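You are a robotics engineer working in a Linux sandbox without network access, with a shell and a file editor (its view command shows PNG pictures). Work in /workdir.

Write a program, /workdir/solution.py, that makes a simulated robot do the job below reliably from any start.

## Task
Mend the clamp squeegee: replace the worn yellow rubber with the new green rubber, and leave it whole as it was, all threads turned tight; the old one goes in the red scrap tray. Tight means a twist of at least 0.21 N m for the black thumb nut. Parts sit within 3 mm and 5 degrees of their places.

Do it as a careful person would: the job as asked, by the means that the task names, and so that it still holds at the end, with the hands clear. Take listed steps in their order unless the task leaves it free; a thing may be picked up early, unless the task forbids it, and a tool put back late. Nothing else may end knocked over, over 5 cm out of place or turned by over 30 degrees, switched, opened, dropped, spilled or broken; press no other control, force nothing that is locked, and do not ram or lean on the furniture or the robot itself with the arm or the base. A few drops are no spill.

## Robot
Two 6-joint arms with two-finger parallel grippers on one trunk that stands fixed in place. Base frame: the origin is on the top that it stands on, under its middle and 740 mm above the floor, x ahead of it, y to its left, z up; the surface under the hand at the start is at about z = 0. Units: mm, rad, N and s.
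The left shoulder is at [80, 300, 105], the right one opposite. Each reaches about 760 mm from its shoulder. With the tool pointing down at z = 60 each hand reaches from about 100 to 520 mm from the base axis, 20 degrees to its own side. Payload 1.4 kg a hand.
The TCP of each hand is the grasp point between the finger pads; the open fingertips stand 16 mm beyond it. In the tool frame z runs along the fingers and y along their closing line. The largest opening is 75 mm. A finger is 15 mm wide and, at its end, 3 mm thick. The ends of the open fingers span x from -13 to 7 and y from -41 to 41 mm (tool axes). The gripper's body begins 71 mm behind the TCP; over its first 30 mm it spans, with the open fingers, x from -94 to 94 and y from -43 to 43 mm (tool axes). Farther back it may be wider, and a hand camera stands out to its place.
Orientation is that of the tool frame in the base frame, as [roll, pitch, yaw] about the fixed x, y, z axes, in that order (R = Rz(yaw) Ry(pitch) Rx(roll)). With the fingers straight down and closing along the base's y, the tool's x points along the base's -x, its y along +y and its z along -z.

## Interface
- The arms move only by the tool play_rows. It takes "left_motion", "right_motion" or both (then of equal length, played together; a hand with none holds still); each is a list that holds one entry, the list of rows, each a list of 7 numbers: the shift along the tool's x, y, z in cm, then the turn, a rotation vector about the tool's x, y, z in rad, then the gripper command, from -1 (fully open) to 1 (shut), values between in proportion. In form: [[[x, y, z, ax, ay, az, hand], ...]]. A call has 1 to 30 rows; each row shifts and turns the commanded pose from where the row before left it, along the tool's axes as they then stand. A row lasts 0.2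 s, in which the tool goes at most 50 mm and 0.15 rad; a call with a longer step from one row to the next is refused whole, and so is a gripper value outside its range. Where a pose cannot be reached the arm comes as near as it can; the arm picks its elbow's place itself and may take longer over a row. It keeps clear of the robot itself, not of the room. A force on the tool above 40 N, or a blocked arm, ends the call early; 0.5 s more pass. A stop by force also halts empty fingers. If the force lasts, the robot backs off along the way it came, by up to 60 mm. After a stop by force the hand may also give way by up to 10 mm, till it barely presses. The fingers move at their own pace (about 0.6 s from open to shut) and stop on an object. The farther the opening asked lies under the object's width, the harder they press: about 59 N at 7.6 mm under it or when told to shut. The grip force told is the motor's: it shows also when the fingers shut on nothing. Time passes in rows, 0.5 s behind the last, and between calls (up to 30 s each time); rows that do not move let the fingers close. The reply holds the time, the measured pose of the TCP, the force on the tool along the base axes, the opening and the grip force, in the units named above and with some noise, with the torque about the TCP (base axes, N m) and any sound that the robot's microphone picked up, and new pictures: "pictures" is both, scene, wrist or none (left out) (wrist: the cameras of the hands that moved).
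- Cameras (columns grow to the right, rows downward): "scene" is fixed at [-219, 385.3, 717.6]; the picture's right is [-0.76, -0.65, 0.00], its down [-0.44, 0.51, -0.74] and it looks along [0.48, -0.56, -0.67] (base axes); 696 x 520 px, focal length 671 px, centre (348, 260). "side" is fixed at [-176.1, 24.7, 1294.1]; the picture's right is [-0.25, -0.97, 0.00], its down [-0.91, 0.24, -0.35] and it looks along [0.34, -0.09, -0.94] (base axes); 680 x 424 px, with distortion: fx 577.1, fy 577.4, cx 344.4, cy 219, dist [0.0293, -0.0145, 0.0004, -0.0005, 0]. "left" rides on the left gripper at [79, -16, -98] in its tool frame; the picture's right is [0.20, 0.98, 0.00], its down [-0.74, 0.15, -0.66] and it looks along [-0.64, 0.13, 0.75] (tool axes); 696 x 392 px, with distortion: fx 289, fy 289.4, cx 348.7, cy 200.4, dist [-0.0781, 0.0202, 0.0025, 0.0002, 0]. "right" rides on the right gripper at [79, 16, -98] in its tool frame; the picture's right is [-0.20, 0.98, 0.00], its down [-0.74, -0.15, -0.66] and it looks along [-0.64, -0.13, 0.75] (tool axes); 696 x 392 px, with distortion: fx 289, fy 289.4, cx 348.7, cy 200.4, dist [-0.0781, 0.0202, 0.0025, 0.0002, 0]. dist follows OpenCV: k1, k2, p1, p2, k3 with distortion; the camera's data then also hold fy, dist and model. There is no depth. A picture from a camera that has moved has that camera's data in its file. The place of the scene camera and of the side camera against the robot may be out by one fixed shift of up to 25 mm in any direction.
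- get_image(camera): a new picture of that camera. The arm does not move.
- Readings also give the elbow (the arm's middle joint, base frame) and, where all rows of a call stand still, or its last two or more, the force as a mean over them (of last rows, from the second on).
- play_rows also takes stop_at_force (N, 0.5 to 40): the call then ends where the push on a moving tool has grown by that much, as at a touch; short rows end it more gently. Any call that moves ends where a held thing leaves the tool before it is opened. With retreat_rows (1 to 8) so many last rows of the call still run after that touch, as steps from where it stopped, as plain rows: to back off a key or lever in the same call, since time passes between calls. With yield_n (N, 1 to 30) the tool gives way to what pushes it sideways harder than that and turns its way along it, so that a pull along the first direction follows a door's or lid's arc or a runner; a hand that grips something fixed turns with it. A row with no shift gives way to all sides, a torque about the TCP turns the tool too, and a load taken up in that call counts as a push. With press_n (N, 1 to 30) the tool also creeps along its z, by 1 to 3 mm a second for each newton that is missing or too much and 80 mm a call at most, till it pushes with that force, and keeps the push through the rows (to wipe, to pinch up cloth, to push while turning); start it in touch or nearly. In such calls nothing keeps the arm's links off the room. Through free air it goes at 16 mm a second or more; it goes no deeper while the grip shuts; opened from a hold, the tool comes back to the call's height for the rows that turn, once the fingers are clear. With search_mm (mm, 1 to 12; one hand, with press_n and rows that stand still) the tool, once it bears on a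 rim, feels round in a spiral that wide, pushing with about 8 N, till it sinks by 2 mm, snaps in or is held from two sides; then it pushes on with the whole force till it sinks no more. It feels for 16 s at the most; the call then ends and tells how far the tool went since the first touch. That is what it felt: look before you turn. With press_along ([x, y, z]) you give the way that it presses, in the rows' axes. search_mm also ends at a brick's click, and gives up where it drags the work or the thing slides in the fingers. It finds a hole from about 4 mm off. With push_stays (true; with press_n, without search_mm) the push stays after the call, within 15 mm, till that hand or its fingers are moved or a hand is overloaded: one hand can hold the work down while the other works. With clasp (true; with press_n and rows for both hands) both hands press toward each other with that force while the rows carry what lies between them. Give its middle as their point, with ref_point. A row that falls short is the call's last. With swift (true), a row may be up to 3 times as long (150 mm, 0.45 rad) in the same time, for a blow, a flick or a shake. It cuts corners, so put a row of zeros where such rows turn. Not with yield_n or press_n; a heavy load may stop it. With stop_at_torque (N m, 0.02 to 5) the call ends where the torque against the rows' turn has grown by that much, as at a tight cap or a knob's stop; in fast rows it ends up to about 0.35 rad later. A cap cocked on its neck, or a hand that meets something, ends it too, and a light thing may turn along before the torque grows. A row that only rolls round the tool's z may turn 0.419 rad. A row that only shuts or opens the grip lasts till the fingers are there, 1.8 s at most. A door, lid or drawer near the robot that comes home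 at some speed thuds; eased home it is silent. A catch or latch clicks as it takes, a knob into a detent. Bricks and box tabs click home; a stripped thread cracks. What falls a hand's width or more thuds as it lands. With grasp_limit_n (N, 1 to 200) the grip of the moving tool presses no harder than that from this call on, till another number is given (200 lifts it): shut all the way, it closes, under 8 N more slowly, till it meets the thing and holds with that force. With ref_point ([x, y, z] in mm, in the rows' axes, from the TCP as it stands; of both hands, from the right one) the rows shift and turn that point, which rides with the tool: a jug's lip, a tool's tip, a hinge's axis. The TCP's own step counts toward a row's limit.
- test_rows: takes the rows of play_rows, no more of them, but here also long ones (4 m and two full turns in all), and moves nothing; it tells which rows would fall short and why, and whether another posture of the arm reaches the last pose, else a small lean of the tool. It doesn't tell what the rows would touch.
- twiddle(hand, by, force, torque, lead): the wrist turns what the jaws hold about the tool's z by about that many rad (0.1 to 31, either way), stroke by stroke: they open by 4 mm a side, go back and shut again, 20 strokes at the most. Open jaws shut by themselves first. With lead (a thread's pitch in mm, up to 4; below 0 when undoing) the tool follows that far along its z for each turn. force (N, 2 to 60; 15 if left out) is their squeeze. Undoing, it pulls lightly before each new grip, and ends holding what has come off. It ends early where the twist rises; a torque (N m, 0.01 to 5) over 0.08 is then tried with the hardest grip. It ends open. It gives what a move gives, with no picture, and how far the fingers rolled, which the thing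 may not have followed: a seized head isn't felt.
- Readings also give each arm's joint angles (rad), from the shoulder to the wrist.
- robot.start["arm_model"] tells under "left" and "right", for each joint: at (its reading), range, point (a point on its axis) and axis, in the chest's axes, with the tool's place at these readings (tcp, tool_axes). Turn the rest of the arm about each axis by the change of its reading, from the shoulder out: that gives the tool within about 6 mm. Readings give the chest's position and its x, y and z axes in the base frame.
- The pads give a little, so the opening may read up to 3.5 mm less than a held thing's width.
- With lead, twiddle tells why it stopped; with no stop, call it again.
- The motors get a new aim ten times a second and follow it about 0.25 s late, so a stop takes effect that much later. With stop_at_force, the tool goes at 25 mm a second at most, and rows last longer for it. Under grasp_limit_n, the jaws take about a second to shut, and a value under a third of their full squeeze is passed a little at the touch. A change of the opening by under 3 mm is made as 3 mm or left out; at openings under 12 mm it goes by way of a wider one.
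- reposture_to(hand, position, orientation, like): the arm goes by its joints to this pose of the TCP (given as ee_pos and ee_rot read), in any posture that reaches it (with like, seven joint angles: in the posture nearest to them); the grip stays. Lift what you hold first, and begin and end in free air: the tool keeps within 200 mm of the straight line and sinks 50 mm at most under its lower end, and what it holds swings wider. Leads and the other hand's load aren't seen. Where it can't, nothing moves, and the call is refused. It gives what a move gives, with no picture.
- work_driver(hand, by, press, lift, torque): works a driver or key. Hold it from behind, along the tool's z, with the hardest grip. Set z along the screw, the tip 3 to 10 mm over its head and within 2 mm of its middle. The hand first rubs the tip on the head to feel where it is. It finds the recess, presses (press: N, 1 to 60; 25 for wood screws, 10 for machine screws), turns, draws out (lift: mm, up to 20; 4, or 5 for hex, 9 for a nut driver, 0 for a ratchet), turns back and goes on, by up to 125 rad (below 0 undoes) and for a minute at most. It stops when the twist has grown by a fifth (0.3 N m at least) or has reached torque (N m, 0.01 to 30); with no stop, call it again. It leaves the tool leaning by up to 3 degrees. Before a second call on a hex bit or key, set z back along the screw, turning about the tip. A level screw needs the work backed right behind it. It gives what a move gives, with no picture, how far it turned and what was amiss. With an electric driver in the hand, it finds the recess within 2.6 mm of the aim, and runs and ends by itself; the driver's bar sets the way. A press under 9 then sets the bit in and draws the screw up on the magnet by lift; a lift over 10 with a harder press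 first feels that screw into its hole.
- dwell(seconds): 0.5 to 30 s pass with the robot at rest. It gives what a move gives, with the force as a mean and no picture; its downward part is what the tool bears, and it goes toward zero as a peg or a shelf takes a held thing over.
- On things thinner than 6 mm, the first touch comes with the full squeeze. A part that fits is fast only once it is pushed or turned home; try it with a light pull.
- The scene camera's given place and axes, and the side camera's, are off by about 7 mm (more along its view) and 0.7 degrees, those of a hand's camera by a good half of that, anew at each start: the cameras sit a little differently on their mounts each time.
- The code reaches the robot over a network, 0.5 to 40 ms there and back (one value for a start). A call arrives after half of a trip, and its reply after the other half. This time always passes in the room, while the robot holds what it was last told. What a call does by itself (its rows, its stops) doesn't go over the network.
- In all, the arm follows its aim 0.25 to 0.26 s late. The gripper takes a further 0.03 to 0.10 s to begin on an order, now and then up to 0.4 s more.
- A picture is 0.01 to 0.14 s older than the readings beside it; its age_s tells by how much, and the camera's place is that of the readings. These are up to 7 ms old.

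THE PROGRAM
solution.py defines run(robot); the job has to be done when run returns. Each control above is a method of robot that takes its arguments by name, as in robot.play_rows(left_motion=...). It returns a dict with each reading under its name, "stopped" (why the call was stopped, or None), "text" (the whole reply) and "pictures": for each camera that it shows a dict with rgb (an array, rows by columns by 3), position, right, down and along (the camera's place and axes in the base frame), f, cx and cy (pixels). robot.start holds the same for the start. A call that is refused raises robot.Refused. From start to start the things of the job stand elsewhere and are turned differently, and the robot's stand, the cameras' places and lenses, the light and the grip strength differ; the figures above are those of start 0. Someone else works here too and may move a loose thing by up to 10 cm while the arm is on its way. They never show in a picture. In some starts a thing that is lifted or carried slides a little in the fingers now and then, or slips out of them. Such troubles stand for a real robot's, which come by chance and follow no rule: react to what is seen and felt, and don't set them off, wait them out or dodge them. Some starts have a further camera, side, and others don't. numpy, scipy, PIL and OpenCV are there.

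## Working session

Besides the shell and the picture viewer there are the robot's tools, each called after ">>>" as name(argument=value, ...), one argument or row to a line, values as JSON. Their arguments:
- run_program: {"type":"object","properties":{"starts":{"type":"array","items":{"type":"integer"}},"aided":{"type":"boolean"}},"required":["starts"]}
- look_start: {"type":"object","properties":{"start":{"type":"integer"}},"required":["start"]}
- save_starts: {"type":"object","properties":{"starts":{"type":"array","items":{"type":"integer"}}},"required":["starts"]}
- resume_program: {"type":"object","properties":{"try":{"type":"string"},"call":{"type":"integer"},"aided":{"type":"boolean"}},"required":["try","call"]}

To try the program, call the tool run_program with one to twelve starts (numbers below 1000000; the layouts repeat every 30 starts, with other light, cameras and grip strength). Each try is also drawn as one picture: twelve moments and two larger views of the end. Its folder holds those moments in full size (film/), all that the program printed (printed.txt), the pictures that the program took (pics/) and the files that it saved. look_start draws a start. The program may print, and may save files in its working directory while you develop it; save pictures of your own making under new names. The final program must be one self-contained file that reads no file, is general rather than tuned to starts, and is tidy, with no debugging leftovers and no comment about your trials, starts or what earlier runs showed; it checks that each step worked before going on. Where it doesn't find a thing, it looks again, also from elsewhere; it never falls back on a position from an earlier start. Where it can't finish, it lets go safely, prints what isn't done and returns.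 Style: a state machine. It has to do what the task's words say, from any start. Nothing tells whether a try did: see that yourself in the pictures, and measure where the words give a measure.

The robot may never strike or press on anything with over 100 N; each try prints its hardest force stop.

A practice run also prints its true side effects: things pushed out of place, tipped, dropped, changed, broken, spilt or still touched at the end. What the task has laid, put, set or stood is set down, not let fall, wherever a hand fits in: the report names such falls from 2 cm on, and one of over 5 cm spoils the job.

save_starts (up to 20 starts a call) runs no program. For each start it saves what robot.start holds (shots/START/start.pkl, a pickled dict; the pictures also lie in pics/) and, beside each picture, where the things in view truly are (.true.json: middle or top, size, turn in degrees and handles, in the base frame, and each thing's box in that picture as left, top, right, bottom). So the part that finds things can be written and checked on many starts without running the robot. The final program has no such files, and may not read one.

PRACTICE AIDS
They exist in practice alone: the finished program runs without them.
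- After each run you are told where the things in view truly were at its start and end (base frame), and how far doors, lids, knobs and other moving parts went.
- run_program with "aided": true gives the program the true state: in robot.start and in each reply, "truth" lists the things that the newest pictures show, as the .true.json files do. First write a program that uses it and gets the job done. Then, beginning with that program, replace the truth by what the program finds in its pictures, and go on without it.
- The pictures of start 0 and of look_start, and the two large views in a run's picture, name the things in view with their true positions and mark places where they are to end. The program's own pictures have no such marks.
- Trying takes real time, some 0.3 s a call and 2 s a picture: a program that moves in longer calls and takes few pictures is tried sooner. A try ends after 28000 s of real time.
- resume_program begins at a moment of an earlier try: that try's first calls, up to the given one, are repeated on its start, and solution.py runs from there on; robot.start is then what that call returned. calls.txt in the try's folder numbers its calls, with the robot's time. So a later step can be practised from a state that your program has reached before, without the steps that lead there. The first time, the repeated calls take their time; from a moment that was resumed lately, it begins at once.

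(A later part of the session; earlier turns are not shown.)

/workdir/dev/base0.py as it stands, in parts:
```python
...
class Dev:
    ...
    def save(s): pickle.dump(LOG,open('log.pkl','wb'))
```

View /tmp/m413.png

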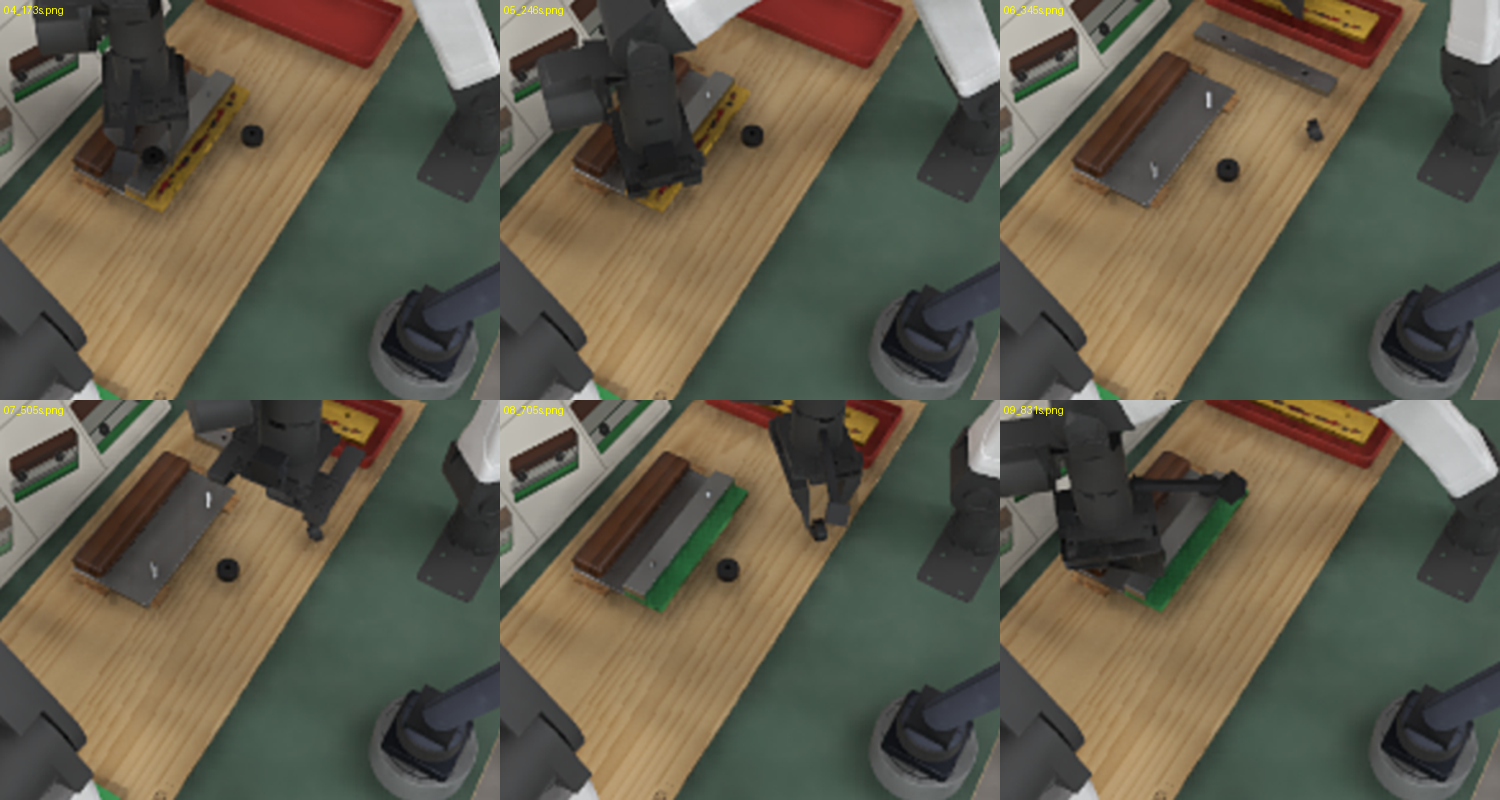

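View /tmp/ends045.png

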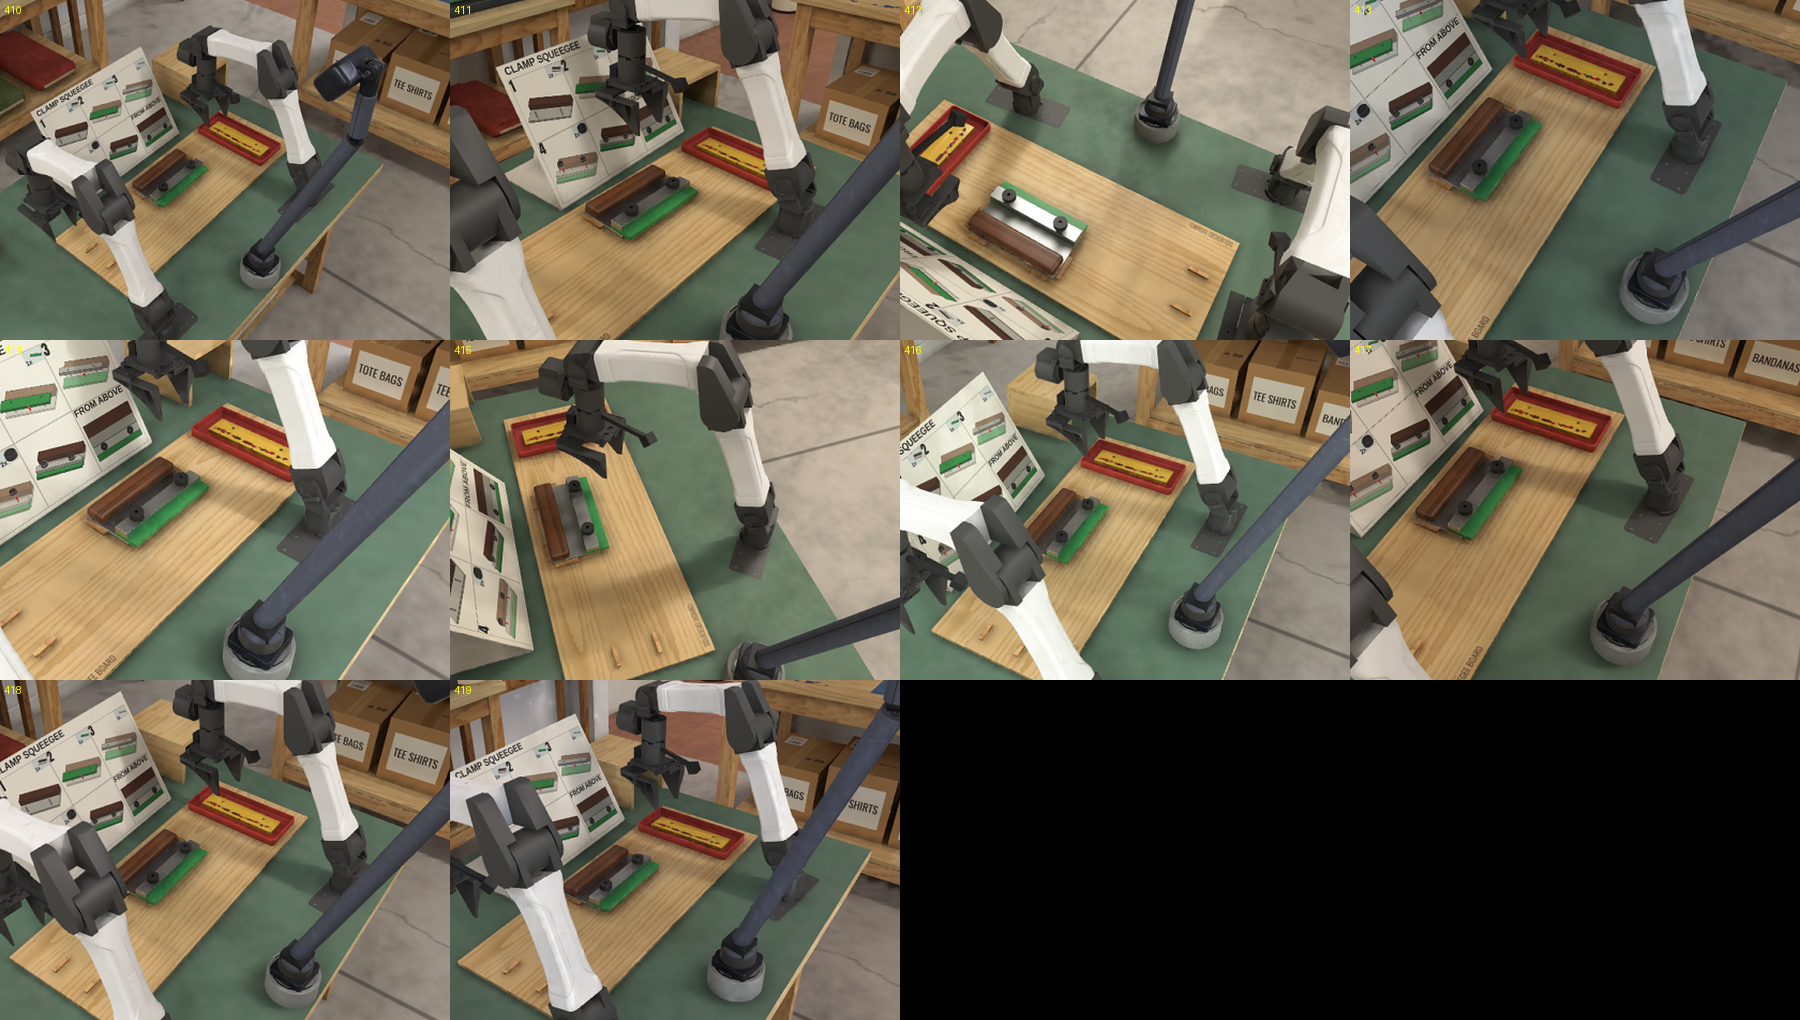

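```bash
cd /workdir && awk '$2>240 && $2<370' runs/045_start413/calls.txt | tr '\n' ';' | cut -c1-2500; echo; ls runs/045_start413/pics | grep png | tr '\n' ' ' | cut -c1-2600; echo; cat runs/045_start413/pics/$(ls runs/045_start413/pics | grep json | sed -n 30p) | tr -d '\n ' | cut -c1-600
```

```text
117 242.0 s play_rows;118 242.9 s play_rows;119 246.3 s play_rows;120 247.4 s play_rows;121 248.5 s play_rows;122 249.4 s play_rows;123 252.4 s play_rows;124 253.3 s play_rows;125 256.6 s play_rows;126 257.8 s play_rows;127 258.9 s play_rows;128 259.8 s play_rows;129 262.8 s play_rows;130 264.1 s play_rows;131 267.5 s play_rows;132 268.6 s play_rows;133 269.5 s play_rows;134 269.5 s test_rows;135 274.7 s play_rows;136 276.5 s play_rows;137 278.0 s play_rows;138 279.4 s play_rows;139 281.7 s play_rows;140 282.4 s test_rows;141 282.4 s test_rows;142 282.4 s test_rows;143 282.4 s test_rows;144 282.4 s test_rows;145 282.4 s test_rows;146 282.4 s test_rows;147 282.4 s test_rows;148 282.4 s test_rows;149 282.5 s test_rows;150 284.8 s play_rows;151 288.4 s play_rows;152 292.2 s play_rows;153 295.6 s play_rows;154 297.1 s play_rows;155 297.6 s test_rows;156 300.4 s play_rows;157 305.8 s play_rows;158 307.5 s play_rows;159 309.1 s play_rows;160 310.4 s play_rows;161 312.7 s play_rows;162 313.1 s test_rows;163 314.8 s play_rows;164 315.3 s test_rows;165 315.4 s test_rows;166 315.4 s test_rows;167 315.4 s test_rows;168 315.4 s test_rows;169 315.4 s test_rows;170 315.4 s test_rows;171 315.4 s test_rows;172 315.4 s test_rows;173 315.4 s test_rows;174 315.4 s test_rows;175 315.4 s test_rows;176 319.6 s play_rows;177 323.4 s play_rows;178 326.8 s play_rows;179 330.5 s play_rows;180 332.6 s play_rows;181 333.1 s test_rows;182 336.4 s play_rows;183 343.2 s play_rows;184 343.6 s test_rows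;185 344.9 s play_rows;186 346.6 s play_rows;187 348.9 s play_rows;188 351.2 s play_rows;189 351.6 s test_rows;190 354.3 s play_rows;191 369.0 s test_rows;192 369.0 s test_rows;

000_left.png 000_right.png 000_scene.png 000_side.png 001_left.png 002_left.png 005_right.png 007_right.png 008_right.png 021_right.png 037_right.png 055_right.png 078_right.png 083_right.png 085_right.png 088_right.png 090_right.png 092_right.png 093_right.png 105_right.png 106_right.png 108_right.png 122_right.png 123_right.png 139_right.png 160_right.png 164_right.png 166_right.png 169_right.png 171_right.png 182_right.png 183_right.png 184_right.png 186_right.png 187_right.png 189_right.png 190_right.png 192_right.png 195_right.png 197_right.png 210_right.png 211_right.png 212_right.png 214_right.png 215_right.png 217_right.png 218_right.png 222_right.png 224_right.png 226_right.png 230_right.png 231_right.png 233_right.png 238_right.png 239_right.png 241_right.png 256_left.png 257_left.png 259_left.png 260_left.png 261_left.png 264_left.png 265_left.png 267_left.png 269_left.png 283_right.png 285_right.png 286_right.png 287_right.png 288_right.png 289_right.png 290_right.png 291_right.png 292_right.png 293_right.png 294_right.png 296_right.png 297_right.png 299_right.png 312_right.png 313_right.png 314_right.png 315_right.png 316_right.png 317_right.png 318_right.png 320_right.png 321_right.png 322_right.png 323_right.png 324_right.png 325_right.png 326_right.png 327_right.png 329_right.png 346_right.png 350_right.png 353_right.png 370_right.png 371_right.png 373_right.png 374_right.png 376_right.png 377_right.png 379_right.png 382_right.png 391_right.png 392_right.png 393_right.png 395_right.png 396_right.png 397_right.png 399_right.png 400_right.png 401_right.png 402_right.png 404_right.png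 408_right.png 417_right.png 419_right.png 420_right.png 421_right.png 422_right.png 423_right.png 425_right.png 426_right.png 428_right.png 432_right.png 433_right.png 434_right.png 445_right.png 446_right.png 447_right.png 448_right.png 461_right.png 473_right.png 487_right.png 488_right.png 489_right.png 502_right.png 503_right.png 504_right.png 515_right.png 527_right.png 540_right.png 552_right.png 557_right.png 558_right.png 560_right.png 574_right.png 576_right.png 578_right.png 580_right.png 582_right.png 584_right.png 

{"position":[210.3,-126.6,179.1],"right":[-0.5208,0.8537,0.0018],"down":[0.6368,0.3869,0.667],"along":[0.5687,0.3485,-0.7451],"f":289.0,"cx":348.7,"cy":200.4,"fy":289.4,"dist":[-0.0781,0.0202,0.0025,0.0002,0],"model":"radial","age_s":0.027}
```

```bash
cd /workdir && python3 - <<'E'
from PIL import Image, ImageDraw
import json
ns=[184,186,187,189,190,192,195,197,210,211,212,214,215,217,218,222,224,226,230,231]
W=Image.new('RGB',(4*480,5*270))
for k,n in enumerate(ns):
    im=Image.open(f'runs/045_start413/pics/{n}_right.png').convert('RGB').resize((480,270),Image.LANCZOS)
    j=json.load(open(f'runs/045_start413/pics/{n}_right.json'))
    ImageDraw.Draw(im).text((4,4),f"{n} {j['position']}",fill='cyan')
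    W.paste(im,(480*(k%4),270*(k//4)))
W.save('/tmp/w413.png')
E
```

```text
(no output)
```

View /tmp/w413.png

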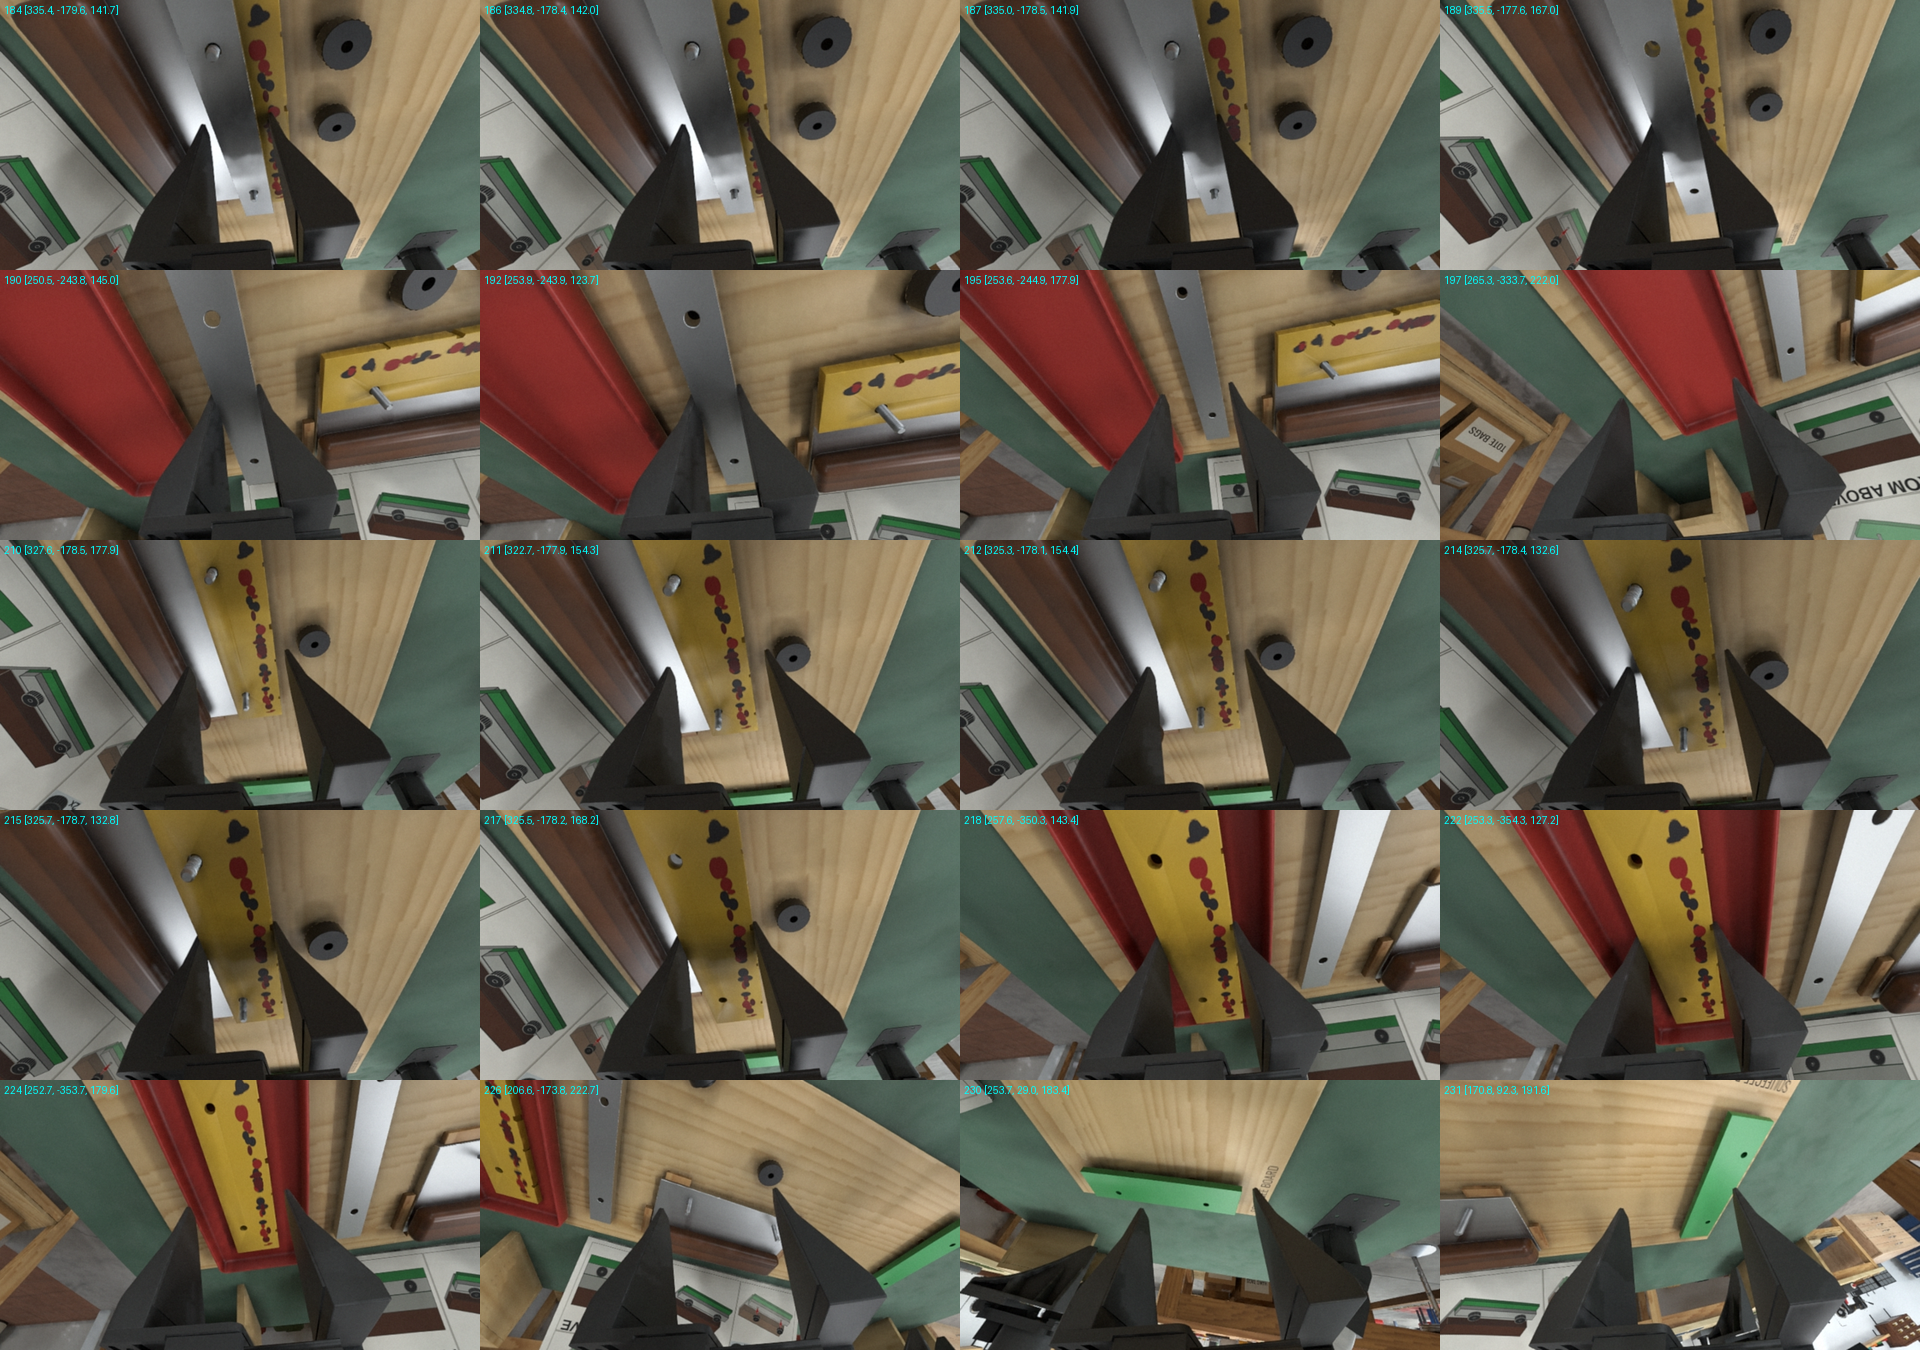

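>>> run_program(
  starts=[420,421,422,423,424,425,426,427,428,429],
)

```text
start 420: the program ran to its end; ended at 839 s after 451 calls; force stops 0; side effects: none; picture: runs/046_start420/film.png
truly, at the start (base frame, mm): new green rubber middle [296.0, 210.0, 22.0], turned -2.0 degrees; clamp bar middle [306.0, -115.0, 32.0], turned -92.0 degrees; black thumb nut middle [308.0, -55.0, 46.0], turned -92.0 degrees; black thumb nut middle [304.0, -175.0, 46.0], turned -92.0 degrees; worn yellow rubber middle [296.0, -115.0, 21.0], turned -92.0 degrees; red scrap tray top [277.0, -384.0, 13.0], turned -2.0 degrees; red scrap tray middle [277.0, -384.0, 20.0], turned -2.0 degrees; squeegee handle middle [343.0, -116.0, 28.0], turned -92.0 degrees; squeegee board middle [286.0, -115.0, 9.0], turned -92.0 degrees; squeegee leaflet middle [543.0, -64.0, 133.0], turned -91.0 degrees
truly, at the end (base frame, mm): new green rubber middle [297.0, -115.0, 21.0], turned -92.0 degrees; clamp bar middle [306.0, -115.0, 32.0], turned -92.0 degrees; black thumb nut middle [308.0, -55.0, 46.0], turned -13.0 degrees; black thumb nut middle [303.0, -175.0, 46.0], turned -3.0 degrees; worn yellow rubber middle [276.0, -386.0, 18.0], turned 178.0 degrees; red scrap tray top [277.0, -385.0, 13.0], turned -2.0 degrees; red scrap tray middle [277.0, -385.0, 20.0], turned -2.0 degrees; squeegee handle middle [343.0, -116.0, 28.0], turned -92.0 degrees; squeegee board middle [286.0, -115.0, 9.0], turned -92.0 degrees; squeegee leaflet middle [543.0, -64.0, 133.0], turned -91.0 degrees
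The left nut is tight at 0.40 N m.
The right nut is tight at 0.35 N m.
The squeegee is mended.

start 421: the program ran to its end; ended at 854 s after 458 calls; force stops 0; side effects: none; picture: runs/046_start421/film.png
truly, at the start (base frame, mm): new green rubber middle [308.0, 170.0, 22.0], turned -5.0 degrees; clamp bar middle [299.0, -156.0, 32.0], turned -95.0 degrees; black thumb nut middle [305.0, -96.0, 46.0], turned -95.0 degrees; black thumb nut middle [294.0, -215.0, 46.0], turned -95.0 degrees; worn yellow rubber middle [289.0, -155.0, 21.0], turned -95.0 degrees; red scrap tray top [255.0, -423.0, 13.0], turned -5.0 degrees; squeegee handle middle [337.0, -159.0, 28.0], turned -95.0 degrees; squeegee leaflet middle [562.0, -199.0, 133.0], turned -97.0 degrees; red scrap tray middle [255.0, -423.0, 20.0], turned -5.0 degrees; squeegee board middle [279.0, -154.0, 9.0], turned -95.0 degrees
truly, at the end (base frame, mm): new green rubber middle [289.0, -154.0, 21.0], turned -95.0 degrees; clamp bar middle [300.0, -156.0, 32.0], turned -95.0 degrees; black thumb nut middle [305.0, -96.0, 46.0], turned -18.0 degrees; black thumb nut middle [294.0, -215.0, 46.0], turned -9.0 degrees; worn yellow rubber middle [256.0, -424.0, 18.0], turned 175.0 degrees; red scrap tray top [255.0, -423.0, 13.0], turned -5.0 degrees; squeegee handle middle [337.0, -159.0, 28.0], turned -96.0 degrees; squeegee leaflet middle [562.0, -199.0, 133.0], turned -97.0 degrees; squeegee board middle [279.0, -154.0, 9.0], turned -95.0 degrees; red scrap tray middle [255.0, -423.0, 20.0], turned -5.0 degrees
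Setback (put the new rubber on the studs): the left arm stopped in row 16 (left hand): the held thing left the tool; the commanded pose is now the measured one
The left nut is tight at 0.36 N m.
The right nut is tight at 0.43 N m.
The squeegee is mended.

start 422: the program ran to its end; ended at 869 s after 462 calls; force stops 0; side effects: none; picture: runs/046_start422/film.png
truly, at the start (base frame, mm): new green rubber middle [310.0, 148.0, 22.0], turned -5.0 degrees; clamp bar middle [301.0, -178.0, 32.0], turned -95.0 degrees; black thumb nut middle [306.0, -118.0, 46.0], turned -95.0 degrees; black thumb nut middle [295.0, -238.0, 46.0], turned -95.0 degrees; worn yellow rubber middle [291.0, -177.0, 21.0], turned -95.0 degrees; red scrap tray top [256.0, -445.0, 13.0], turned -5.0 degrees; squeegee handle middle [338.0, -181.0, 28.0], turned -95.0 degrees; squeegee leaflet middle [558.0, -199.0, 133.0], turned -92.0 degrees; squeegee board middle [281.0, -176.0, 9.0], turned -95.0 degrees; red scrap tray middle [256.0, -445.0, 20.0], turned -5.0 degrees
truly, at the end (base frame, mm): new green rubber middle [291.0, -177.0, 21.0], turned -96.0 degrees; clamp bar middle [301.0, -177.0, 32.0], turned -96.0 degrees; black thumb nut middle [306.0, -117.0, 46.0], turned -5.0 degrees; black thumb nut middle [294.0, -237.0, 46.0], turned -18.0 degrees; worn yellow rubber middle [254.0, -446.0, 18.0], turned 175.0 degrees; red scrap tray top [256.0, -445.0, 13.0], turned -5.0 degrees; squeegee handle middle [337.0, -181.0, 28.0], turned -95.0 degrees; squeegee leaflet middle [558.0, -199.0, 133.0], turned -92.0 degrees; squeegee board middle [281.0, -176.0, 9.0], turned -95.0 degrees; red scrap tray middle [256.0, -445.0, 20.0], turned -5.0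 degrees
The left nut is tight at 0.38 N m.
The right nut is tight at 0.36 N m.
The squeegee is mended.

start 423: the program ran to its end; ended at 807 s after 446 calls; force stops 0; side effects: none; picture: runs/046_start423/film.png
truly, at the start (base frame, mm): new green rubber middle [291.0, 215.0, 22.0], turned 5.0 degrees; clamp bar middle [342.0, -107.0, 32.0], turned -85.0 degrees; black thumb nut middle [336.0, -47.0, 46.0], turned -85.0 degrees; black thumb nut middle [348.0, -166.0, 46.0], turned -85.0 degrees; worn yellow rubber middle [332.0, -108.0, 21.0], turned -85.0 degrees; red scrap tray top [348.0, -377.0, 13.0], turned 5.0 degrees; red scrap tray middle [348.0, -377.0, 20.0], turned 5.0 degrees; squeegee handle middle [380.0, -103.0, 28.0], turned -85.0 degrees; squeegee board middle [322.0, -109.0, 9.0], turned -85.0 degrees; squeegee leaflet middle [604.0, -110.0, 133.0], turned -85.0 degrees
truly, at the end (base frame, mm): new green rubber middle [332.0, -108.0, 21.0], turned -85.0 degrees; clamp bar middle [341.0, -107.0, 32.0], turned -85.0 degrees; black thumb nut middle [336.0, -47.0, 46.0], turned -3.0 degrees; black thumb nut middle [347.0, -167.0, 46.0], turned -13.0 degrees; worn yellow rubber middle [349.0, -379.0, 18.0], turned -175.0 degrees; red scrap tray top [348.0, -378.0, 13.0], turned 5.0 degrees; red scrap tray middle [348.0, -378.0, 20.0], turned 5.0 degrees; squeegee handle middle [379.0, -103.0, 28.0], turned -85.0 degrees; squeegee board middle [322.0, -109.0, 9.0], turned -85.0 degrees; squeegee leaflet middle [604.0, -110.0, 133.0], turned -85.0 degrees
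The left nut is tight at 0.37 N m.
The right nut is tight at 0.50 N m.
The squeegee is mended.

start 424: the program ran to its end; ended at 837 s after 453 calls; force stops 0; side effects: none; picture: runs/046_start424/film.png
truly, at the start (base frame, mm): new green rubber middle [326.0, 153.0, 22.0], turned 0.0 degrees; clamp bar middle [345.0, -173.0, 32.0], turned -90.0 degrees; black thumb nut middle [345.0, -113.0, 46.0], turned -90.0 degrees; black thumb nut middle [344.0, -233.0, 46.0], turned -90.0 degrees; worn yellow rubber middle [335.0, -173.0, 21.0], turned -90.0 degrees; red scrap tray top [324.0, -442.0, 13.0], turned 0.0 degrees; squeegee handle middle [382.0, -173.0, 28.0], turned -90.0 degrees; squeegee board middle [325.0, -172.0, 9.0], turned -90.0 degrees; red scrap tray middle [324.0, -442.0, 20.0], turned 0.0 degrees; squeegee leaflet middle [599.0, -234.0, 133.0], turned -88.0 degrees
truly, at the end (base frame, mm): new green rubber middle [335.0, -173.0, 21.0], turned -91.0 degrees; clamp bar middle [345.0, -173.0, 32.0], turned -91.0 degrees; black thumb nut middle [345.0, -112.0, 46.0], turned -3.0 degrees; black thumb nut middle [344.0, -232.0, 46.0], turned -10.0 degrees; worn yellow rubber middle [322.0, -443.0, 18.0], turned 180.0 degrees; red scrap tray top [324.0, -443.0, 13.0], turned 0.0 degrees; squeegee handle middle [382.0, -173.0, 28.0], turned -91.0 degrees; squeegee board middle [325.0, -173.0, 9.0], turned -90.0 degrees; red scrap tray middle [324.0, -443.0, 20.0], turned 0.0 degrees; squeegee leaflet middle [599.0, -234.0, 133.0], turned -88.0 degrees
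The left nut is tight at 0.41 N m.
The right nut is tight at 0.37 N m.
The squeegee is mended.

start 425: the program ran to its end; ended at 861 s after 463 calls; force stops 0; side effects: none; picture: runs/046_start425/film.png
truly, at the start (base frame, mm): new green rubber middle [277.0, 157.0, 22.0], turned 3.0 degrees; clamp bar middle [312.0, -167.0, 32.0], turned -87.0 degrees; black thumb nut middle [310.0, -107.0, 46.0], turned -87.0 degrees; black thumb nut middle [315.0, -227.0, 46.0], turned -87.0 degrees; worn yellow rubber middle [302.0, -167.0, 21.0], turned -87.0 degrees; red scrap tray top [305.0, -437.0, 13.0], turned 3.0 degrees; squeegee handle middle [350.0, -165.0, 28.0], turned -87.0 degrees; red scrap tray middle [305.0, -437.0, 20.0], turned 3.0 degrees; squeegee board middle [292.0, -168.0, 9.0], turned -87.0 degrees; squeegee leaflet middle [554.0, -144.0, 133.0], turned -87.0 degrees
truly, at the end (base frame, mm): new green rubber middle [302.0, -167.0, 21.0], turned -88.0 degrees; clamp bar middle [312.0, -165.0, 32.0], turned -88.0 degrees; black thumb nut middle [310.0, -106.0, 46.0], turned -2.0 degrees; black thumb nut middle [314.0, -226.0, 46.0], turned -20.0 degrees; worn yellow rubber middle [302.0, -438.0, 18.0], turned -177.0 degrees; red scrap tray top [305.0, -438.0, 13.0], turned 3.0 degrees; squeegee handle middle [350.0, -165.0, 28.0], turned -88.0 degrees; red scrap tray middle [305.0, -438.0, 20.0], turned 3.0 degrees; squeegee board middle [292.0, -168.0, 9.0], turned -87.0 degrees; squeegee leaflet middle [554.0, -144.0, 133.0], turned -87.0 degrees
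The left nut is tight at 0.47 N m.
The right nut is tight at 0.43 N m.
The squeegee is mended.

start 426: the program ran to its end; ended at 840 s after 451 calls; force stops 0; side effects: none; picture: runs/046_start426/film.png
truly, at the start (base frame, mm): new green rubber middle [329.0, 148.0, 22.0], turned -7.0 degrees; clamp bar middle [311.0, -177.0, 32.0], turned -97.0 degrees; black thumb nut middle [318.0, -118.0, 46.0], turned -97.0 degrees; black thumb nut middle [304.0, -237.0, 46.0], turned -97.0 degrees; worn yellow rubber middle [301.0, -176.0, 21.0], turned -97.0 degrees; red scrap tray top [259.0, -443.0, 13.0], turned -7.0 degrees; squeegee handle middle [348.0, -182.0, 28.0], turned -97.0 degrees; squeegee leaflet middle [557.0, -212.0, 133.0], turned -93.0 degrees; squeegee board middle [291.0, -175.0, 9.0], turned -97.0 degrees; red scrap tray middle [259.0, -443.0, 20.0], turned -7.0 degrees
truly, at the end (base frame, mm): new green rubber middle [301.0, -175.0, 21.0], turned -97.0 degrees; clamp bar middle [311.0, -176.0, 32.0], turned -97.0 degrees; black thumb nut middle [319.0, -117.0, 46.0], turned -14.0 degrees; black thumb nut middle [303.0, -236.0, 46.0], turned -7.0 degrees; worn yellow rubber middle [258.0, -444.0, 18.0], turned 174.0 degrees; red scrap tray top [259.0, -443.0, 13.0], turned -7.0 degrees; squeegee handle middle [348.0, -181.0, 28.0], turned -97.0 degrees; squeegee leaflet middle [557.0, -212.0, 133.0], turned -93.0 degrees; squeegee board middle [291.0, -175.0, 9.0], turned -97.0 degrees; red scrap tray middle [259.0, -443.0, 20.0], turned -7.0 degrees
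The left nut is tight at 0.40 N m.
The right nut is tight at 0.35 N m.
The squeegee is mended.

start 427: the program ran to its end; ended at 876 s after 463 calls; force stops 0; side effects: none; picture: runs/046_start427/film.png
truly, at the start (base frame, mm): new green rubber middle [310.0, 125.0, 22.0], turned -6.0 degrees; clamp bar middle [296.0, -200.0, 32.0], turned -96.0 degrees; black thumb nut middle [302.0, -140.0, 46.0], turned -96.0 degrees; black thumb nut middle [289.0, -260.0, 46.0], turned -96.0 degrees; worn yellow rubber middle [286.0, -199.0, 21.0], turned -96.0 degrees; red scrap tray top [248.0, -467.0, 13.0], turned -6.0 degrees; squeegee handle middle [333.0, -204.0, 28.0], turned -96.0 degrees; squeegee leaflet middle [549.0, -228.0, 133.0], turned -94.0 degrees; squeegee board middle [276.0, -198.0, 9.0], turned -96.0 degrees; red scrap tray middle [248.0, -467.0, 20.0], turned -6.0 degrees
truly, at the end (base frame, mm): new green rubber middle [286.0, -198.0, 21.0], turned -97.0 degrees; clamp bar middle [296.0, -199.0, 32.0], turned -96.0 degrees; black thumb nut middle [303.0, -140.0, 46.0], turned -37.0 degrees; black thumb nut middle [289.0, -259.0, 46.0], turned -1.0 degrees; worn yellow rubber middle [247.0, -468.0, 18.0], turned 174.0 degrees; red scrap tray top [247.0, -467.0, 13.0], turned -6.0 degrees; squeegee handle middle [333.0, -203.0, 28.0], turned -97.0 degrees; squeegee leaflet middle [549.0, -228.0, 133.0], turned -94.0 degrees; squeegee board middle [276.0, -198.0, 9.0], turned -96.0 degrees; red scrap tray middle [247.0, -467.0, 20.0], turned -6.0 degrees
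The left nut is tight at 0.38 N m.
The right nut is tight at 0.44 N m.
The squeegee is mended.

start 428: the program ran to its end; ended at 957 s after 488 calls; force stops 0; side effects: none; picture: runs/046_start428/film.png
truly, at the start (base frame, mm): new green rubber middle [331.0, 189.0, 22.0], turned 2.0 degrees; clamp bar middle [363.0, -135.0, 32.0], turned -88.0 degrees; black thumb nut middle [361.0, -75.0, 46.0], turned -88.0 degrees; black thumb nut middle [365.0, -195.0, 46.0], turned -88.0 degrees; worn yellow rubber middle [353.0, -135.0, 21.0], turned -88.0 degrees; red scrap tray top [353.0, -405.0, 13.0], turned 2.0 degrees; red scrap tray middle [353.0, -405.0, 20.0], turned 2.0 degrees; squeegee handle middle [401.0, -133.0, 28.0], turned -88.0 degrees; squeegee board middle [343.0, -135.0, 9.0], turned -88.0 degrees; squeegee leaflet middle [608.0, -150.0, 133.0], turned -85.0 degrees
truly, at the end (base frame, mm): new green rubber middle [353.0, -134.0, 21.0], turned -88.0 degrees; clamp bar middle [363.0, -134.0, 32.0], turned -88.0 degrees; black thumb nut middle [361.0, -74.0, 46.0], turned -3.0 degrees; black thumb nut middle [364.0, -194.0, 46.0], turned 1.0 degrees; worn yellow rubber middle [353.0, -405.0, 18.0], turned -178.0 degrees; red scrap tray top [353.0, -405.0, 13.0], turned 2.0 degrees; red scrap tray middle [353.0, -405.0, 20.0], turned 2.0 degrees; squeegee handle middle [400.0, -133.0, 28.0], turned -88.0 degrees; squeegee board middle [343.0, -136.0, 9.0], turned -88.0 degrees; squeegee leaflet middle [608.0, -150.0, 133.0], turned -85.0 degrees
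The left nut is tight at 0.38 N m.
The right nut is tight at 0.37 N m.
The squeegee is mended.

start 429: the program ran to its end; ended at 848 s after 465 calls; force stops 0; side effects: none; picture: runs/046_start429/film.png
truly, at the start (base frame, mm): new green rubber middle [291.0, 209.0, 22.0], turned 4.0 degrees; clamp bar middle [334.0, -114.0, 32.0], turned -86.0 degrees; black thumb nut middle [330.0, -54.0, 46.0], turned -86.0 degrees; black thumb nut middle [338.0, -174.0, 46.0], turned -86.0 degrees; worn yellow rubber middle [324.0, -115.0, 21.0], turned -86.0 degrees; red scrap tray top [333.0, -385.0, 13.0], turned 4.0 degrees; red scrap tray middle [333.0, -385.0, 20.0], turned 4.0 degrees; squeegee handle middle [371.0, -111.0, 28.0], turned -86.0 degrees; squeegee board middle [314.0, -116.0, 9.0], turned -86.0 degrees; squeegee leaflet middle [578.0, -2.0, 133.0], turned -90.0 degrees
truly, at the end (base frame, mm): new green rubber middle [324.0, -115.0, 21.0], turned -86.0 degrees; clamp bar middle [334.0, -115.0, 32.0], turned -87.0 degrees; black thumb nut middle [330.0, -54.0, 46.0], turned -15.0 degrees; black thumb nut middle [337.0, -174.0, 46.0], turned -13.0 degrees; worn yellow rubber middle [333.0, -386.0, 18.0], turned -176.0 degrees; red scrap tray top [333.0, -385.0, 13.0], turned 4.0 degrees; red scrap tray middle [333.0, -385.0, 20.0], turned 4.0 degrees; squeegee handle middle [371.0, -111.0, 28.0], turned -87.0 degrees; squeegee board middle [314.0, -116.0, 9.0], turned -86.0 degrees; squeegee leaflet middle [578.0, -2.0, 133.0], turned -90.0 degrees
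The left nut is tight at 0.41 N m.
The right nut is tight at 0.37 N m.
The squeegee is mended.
```

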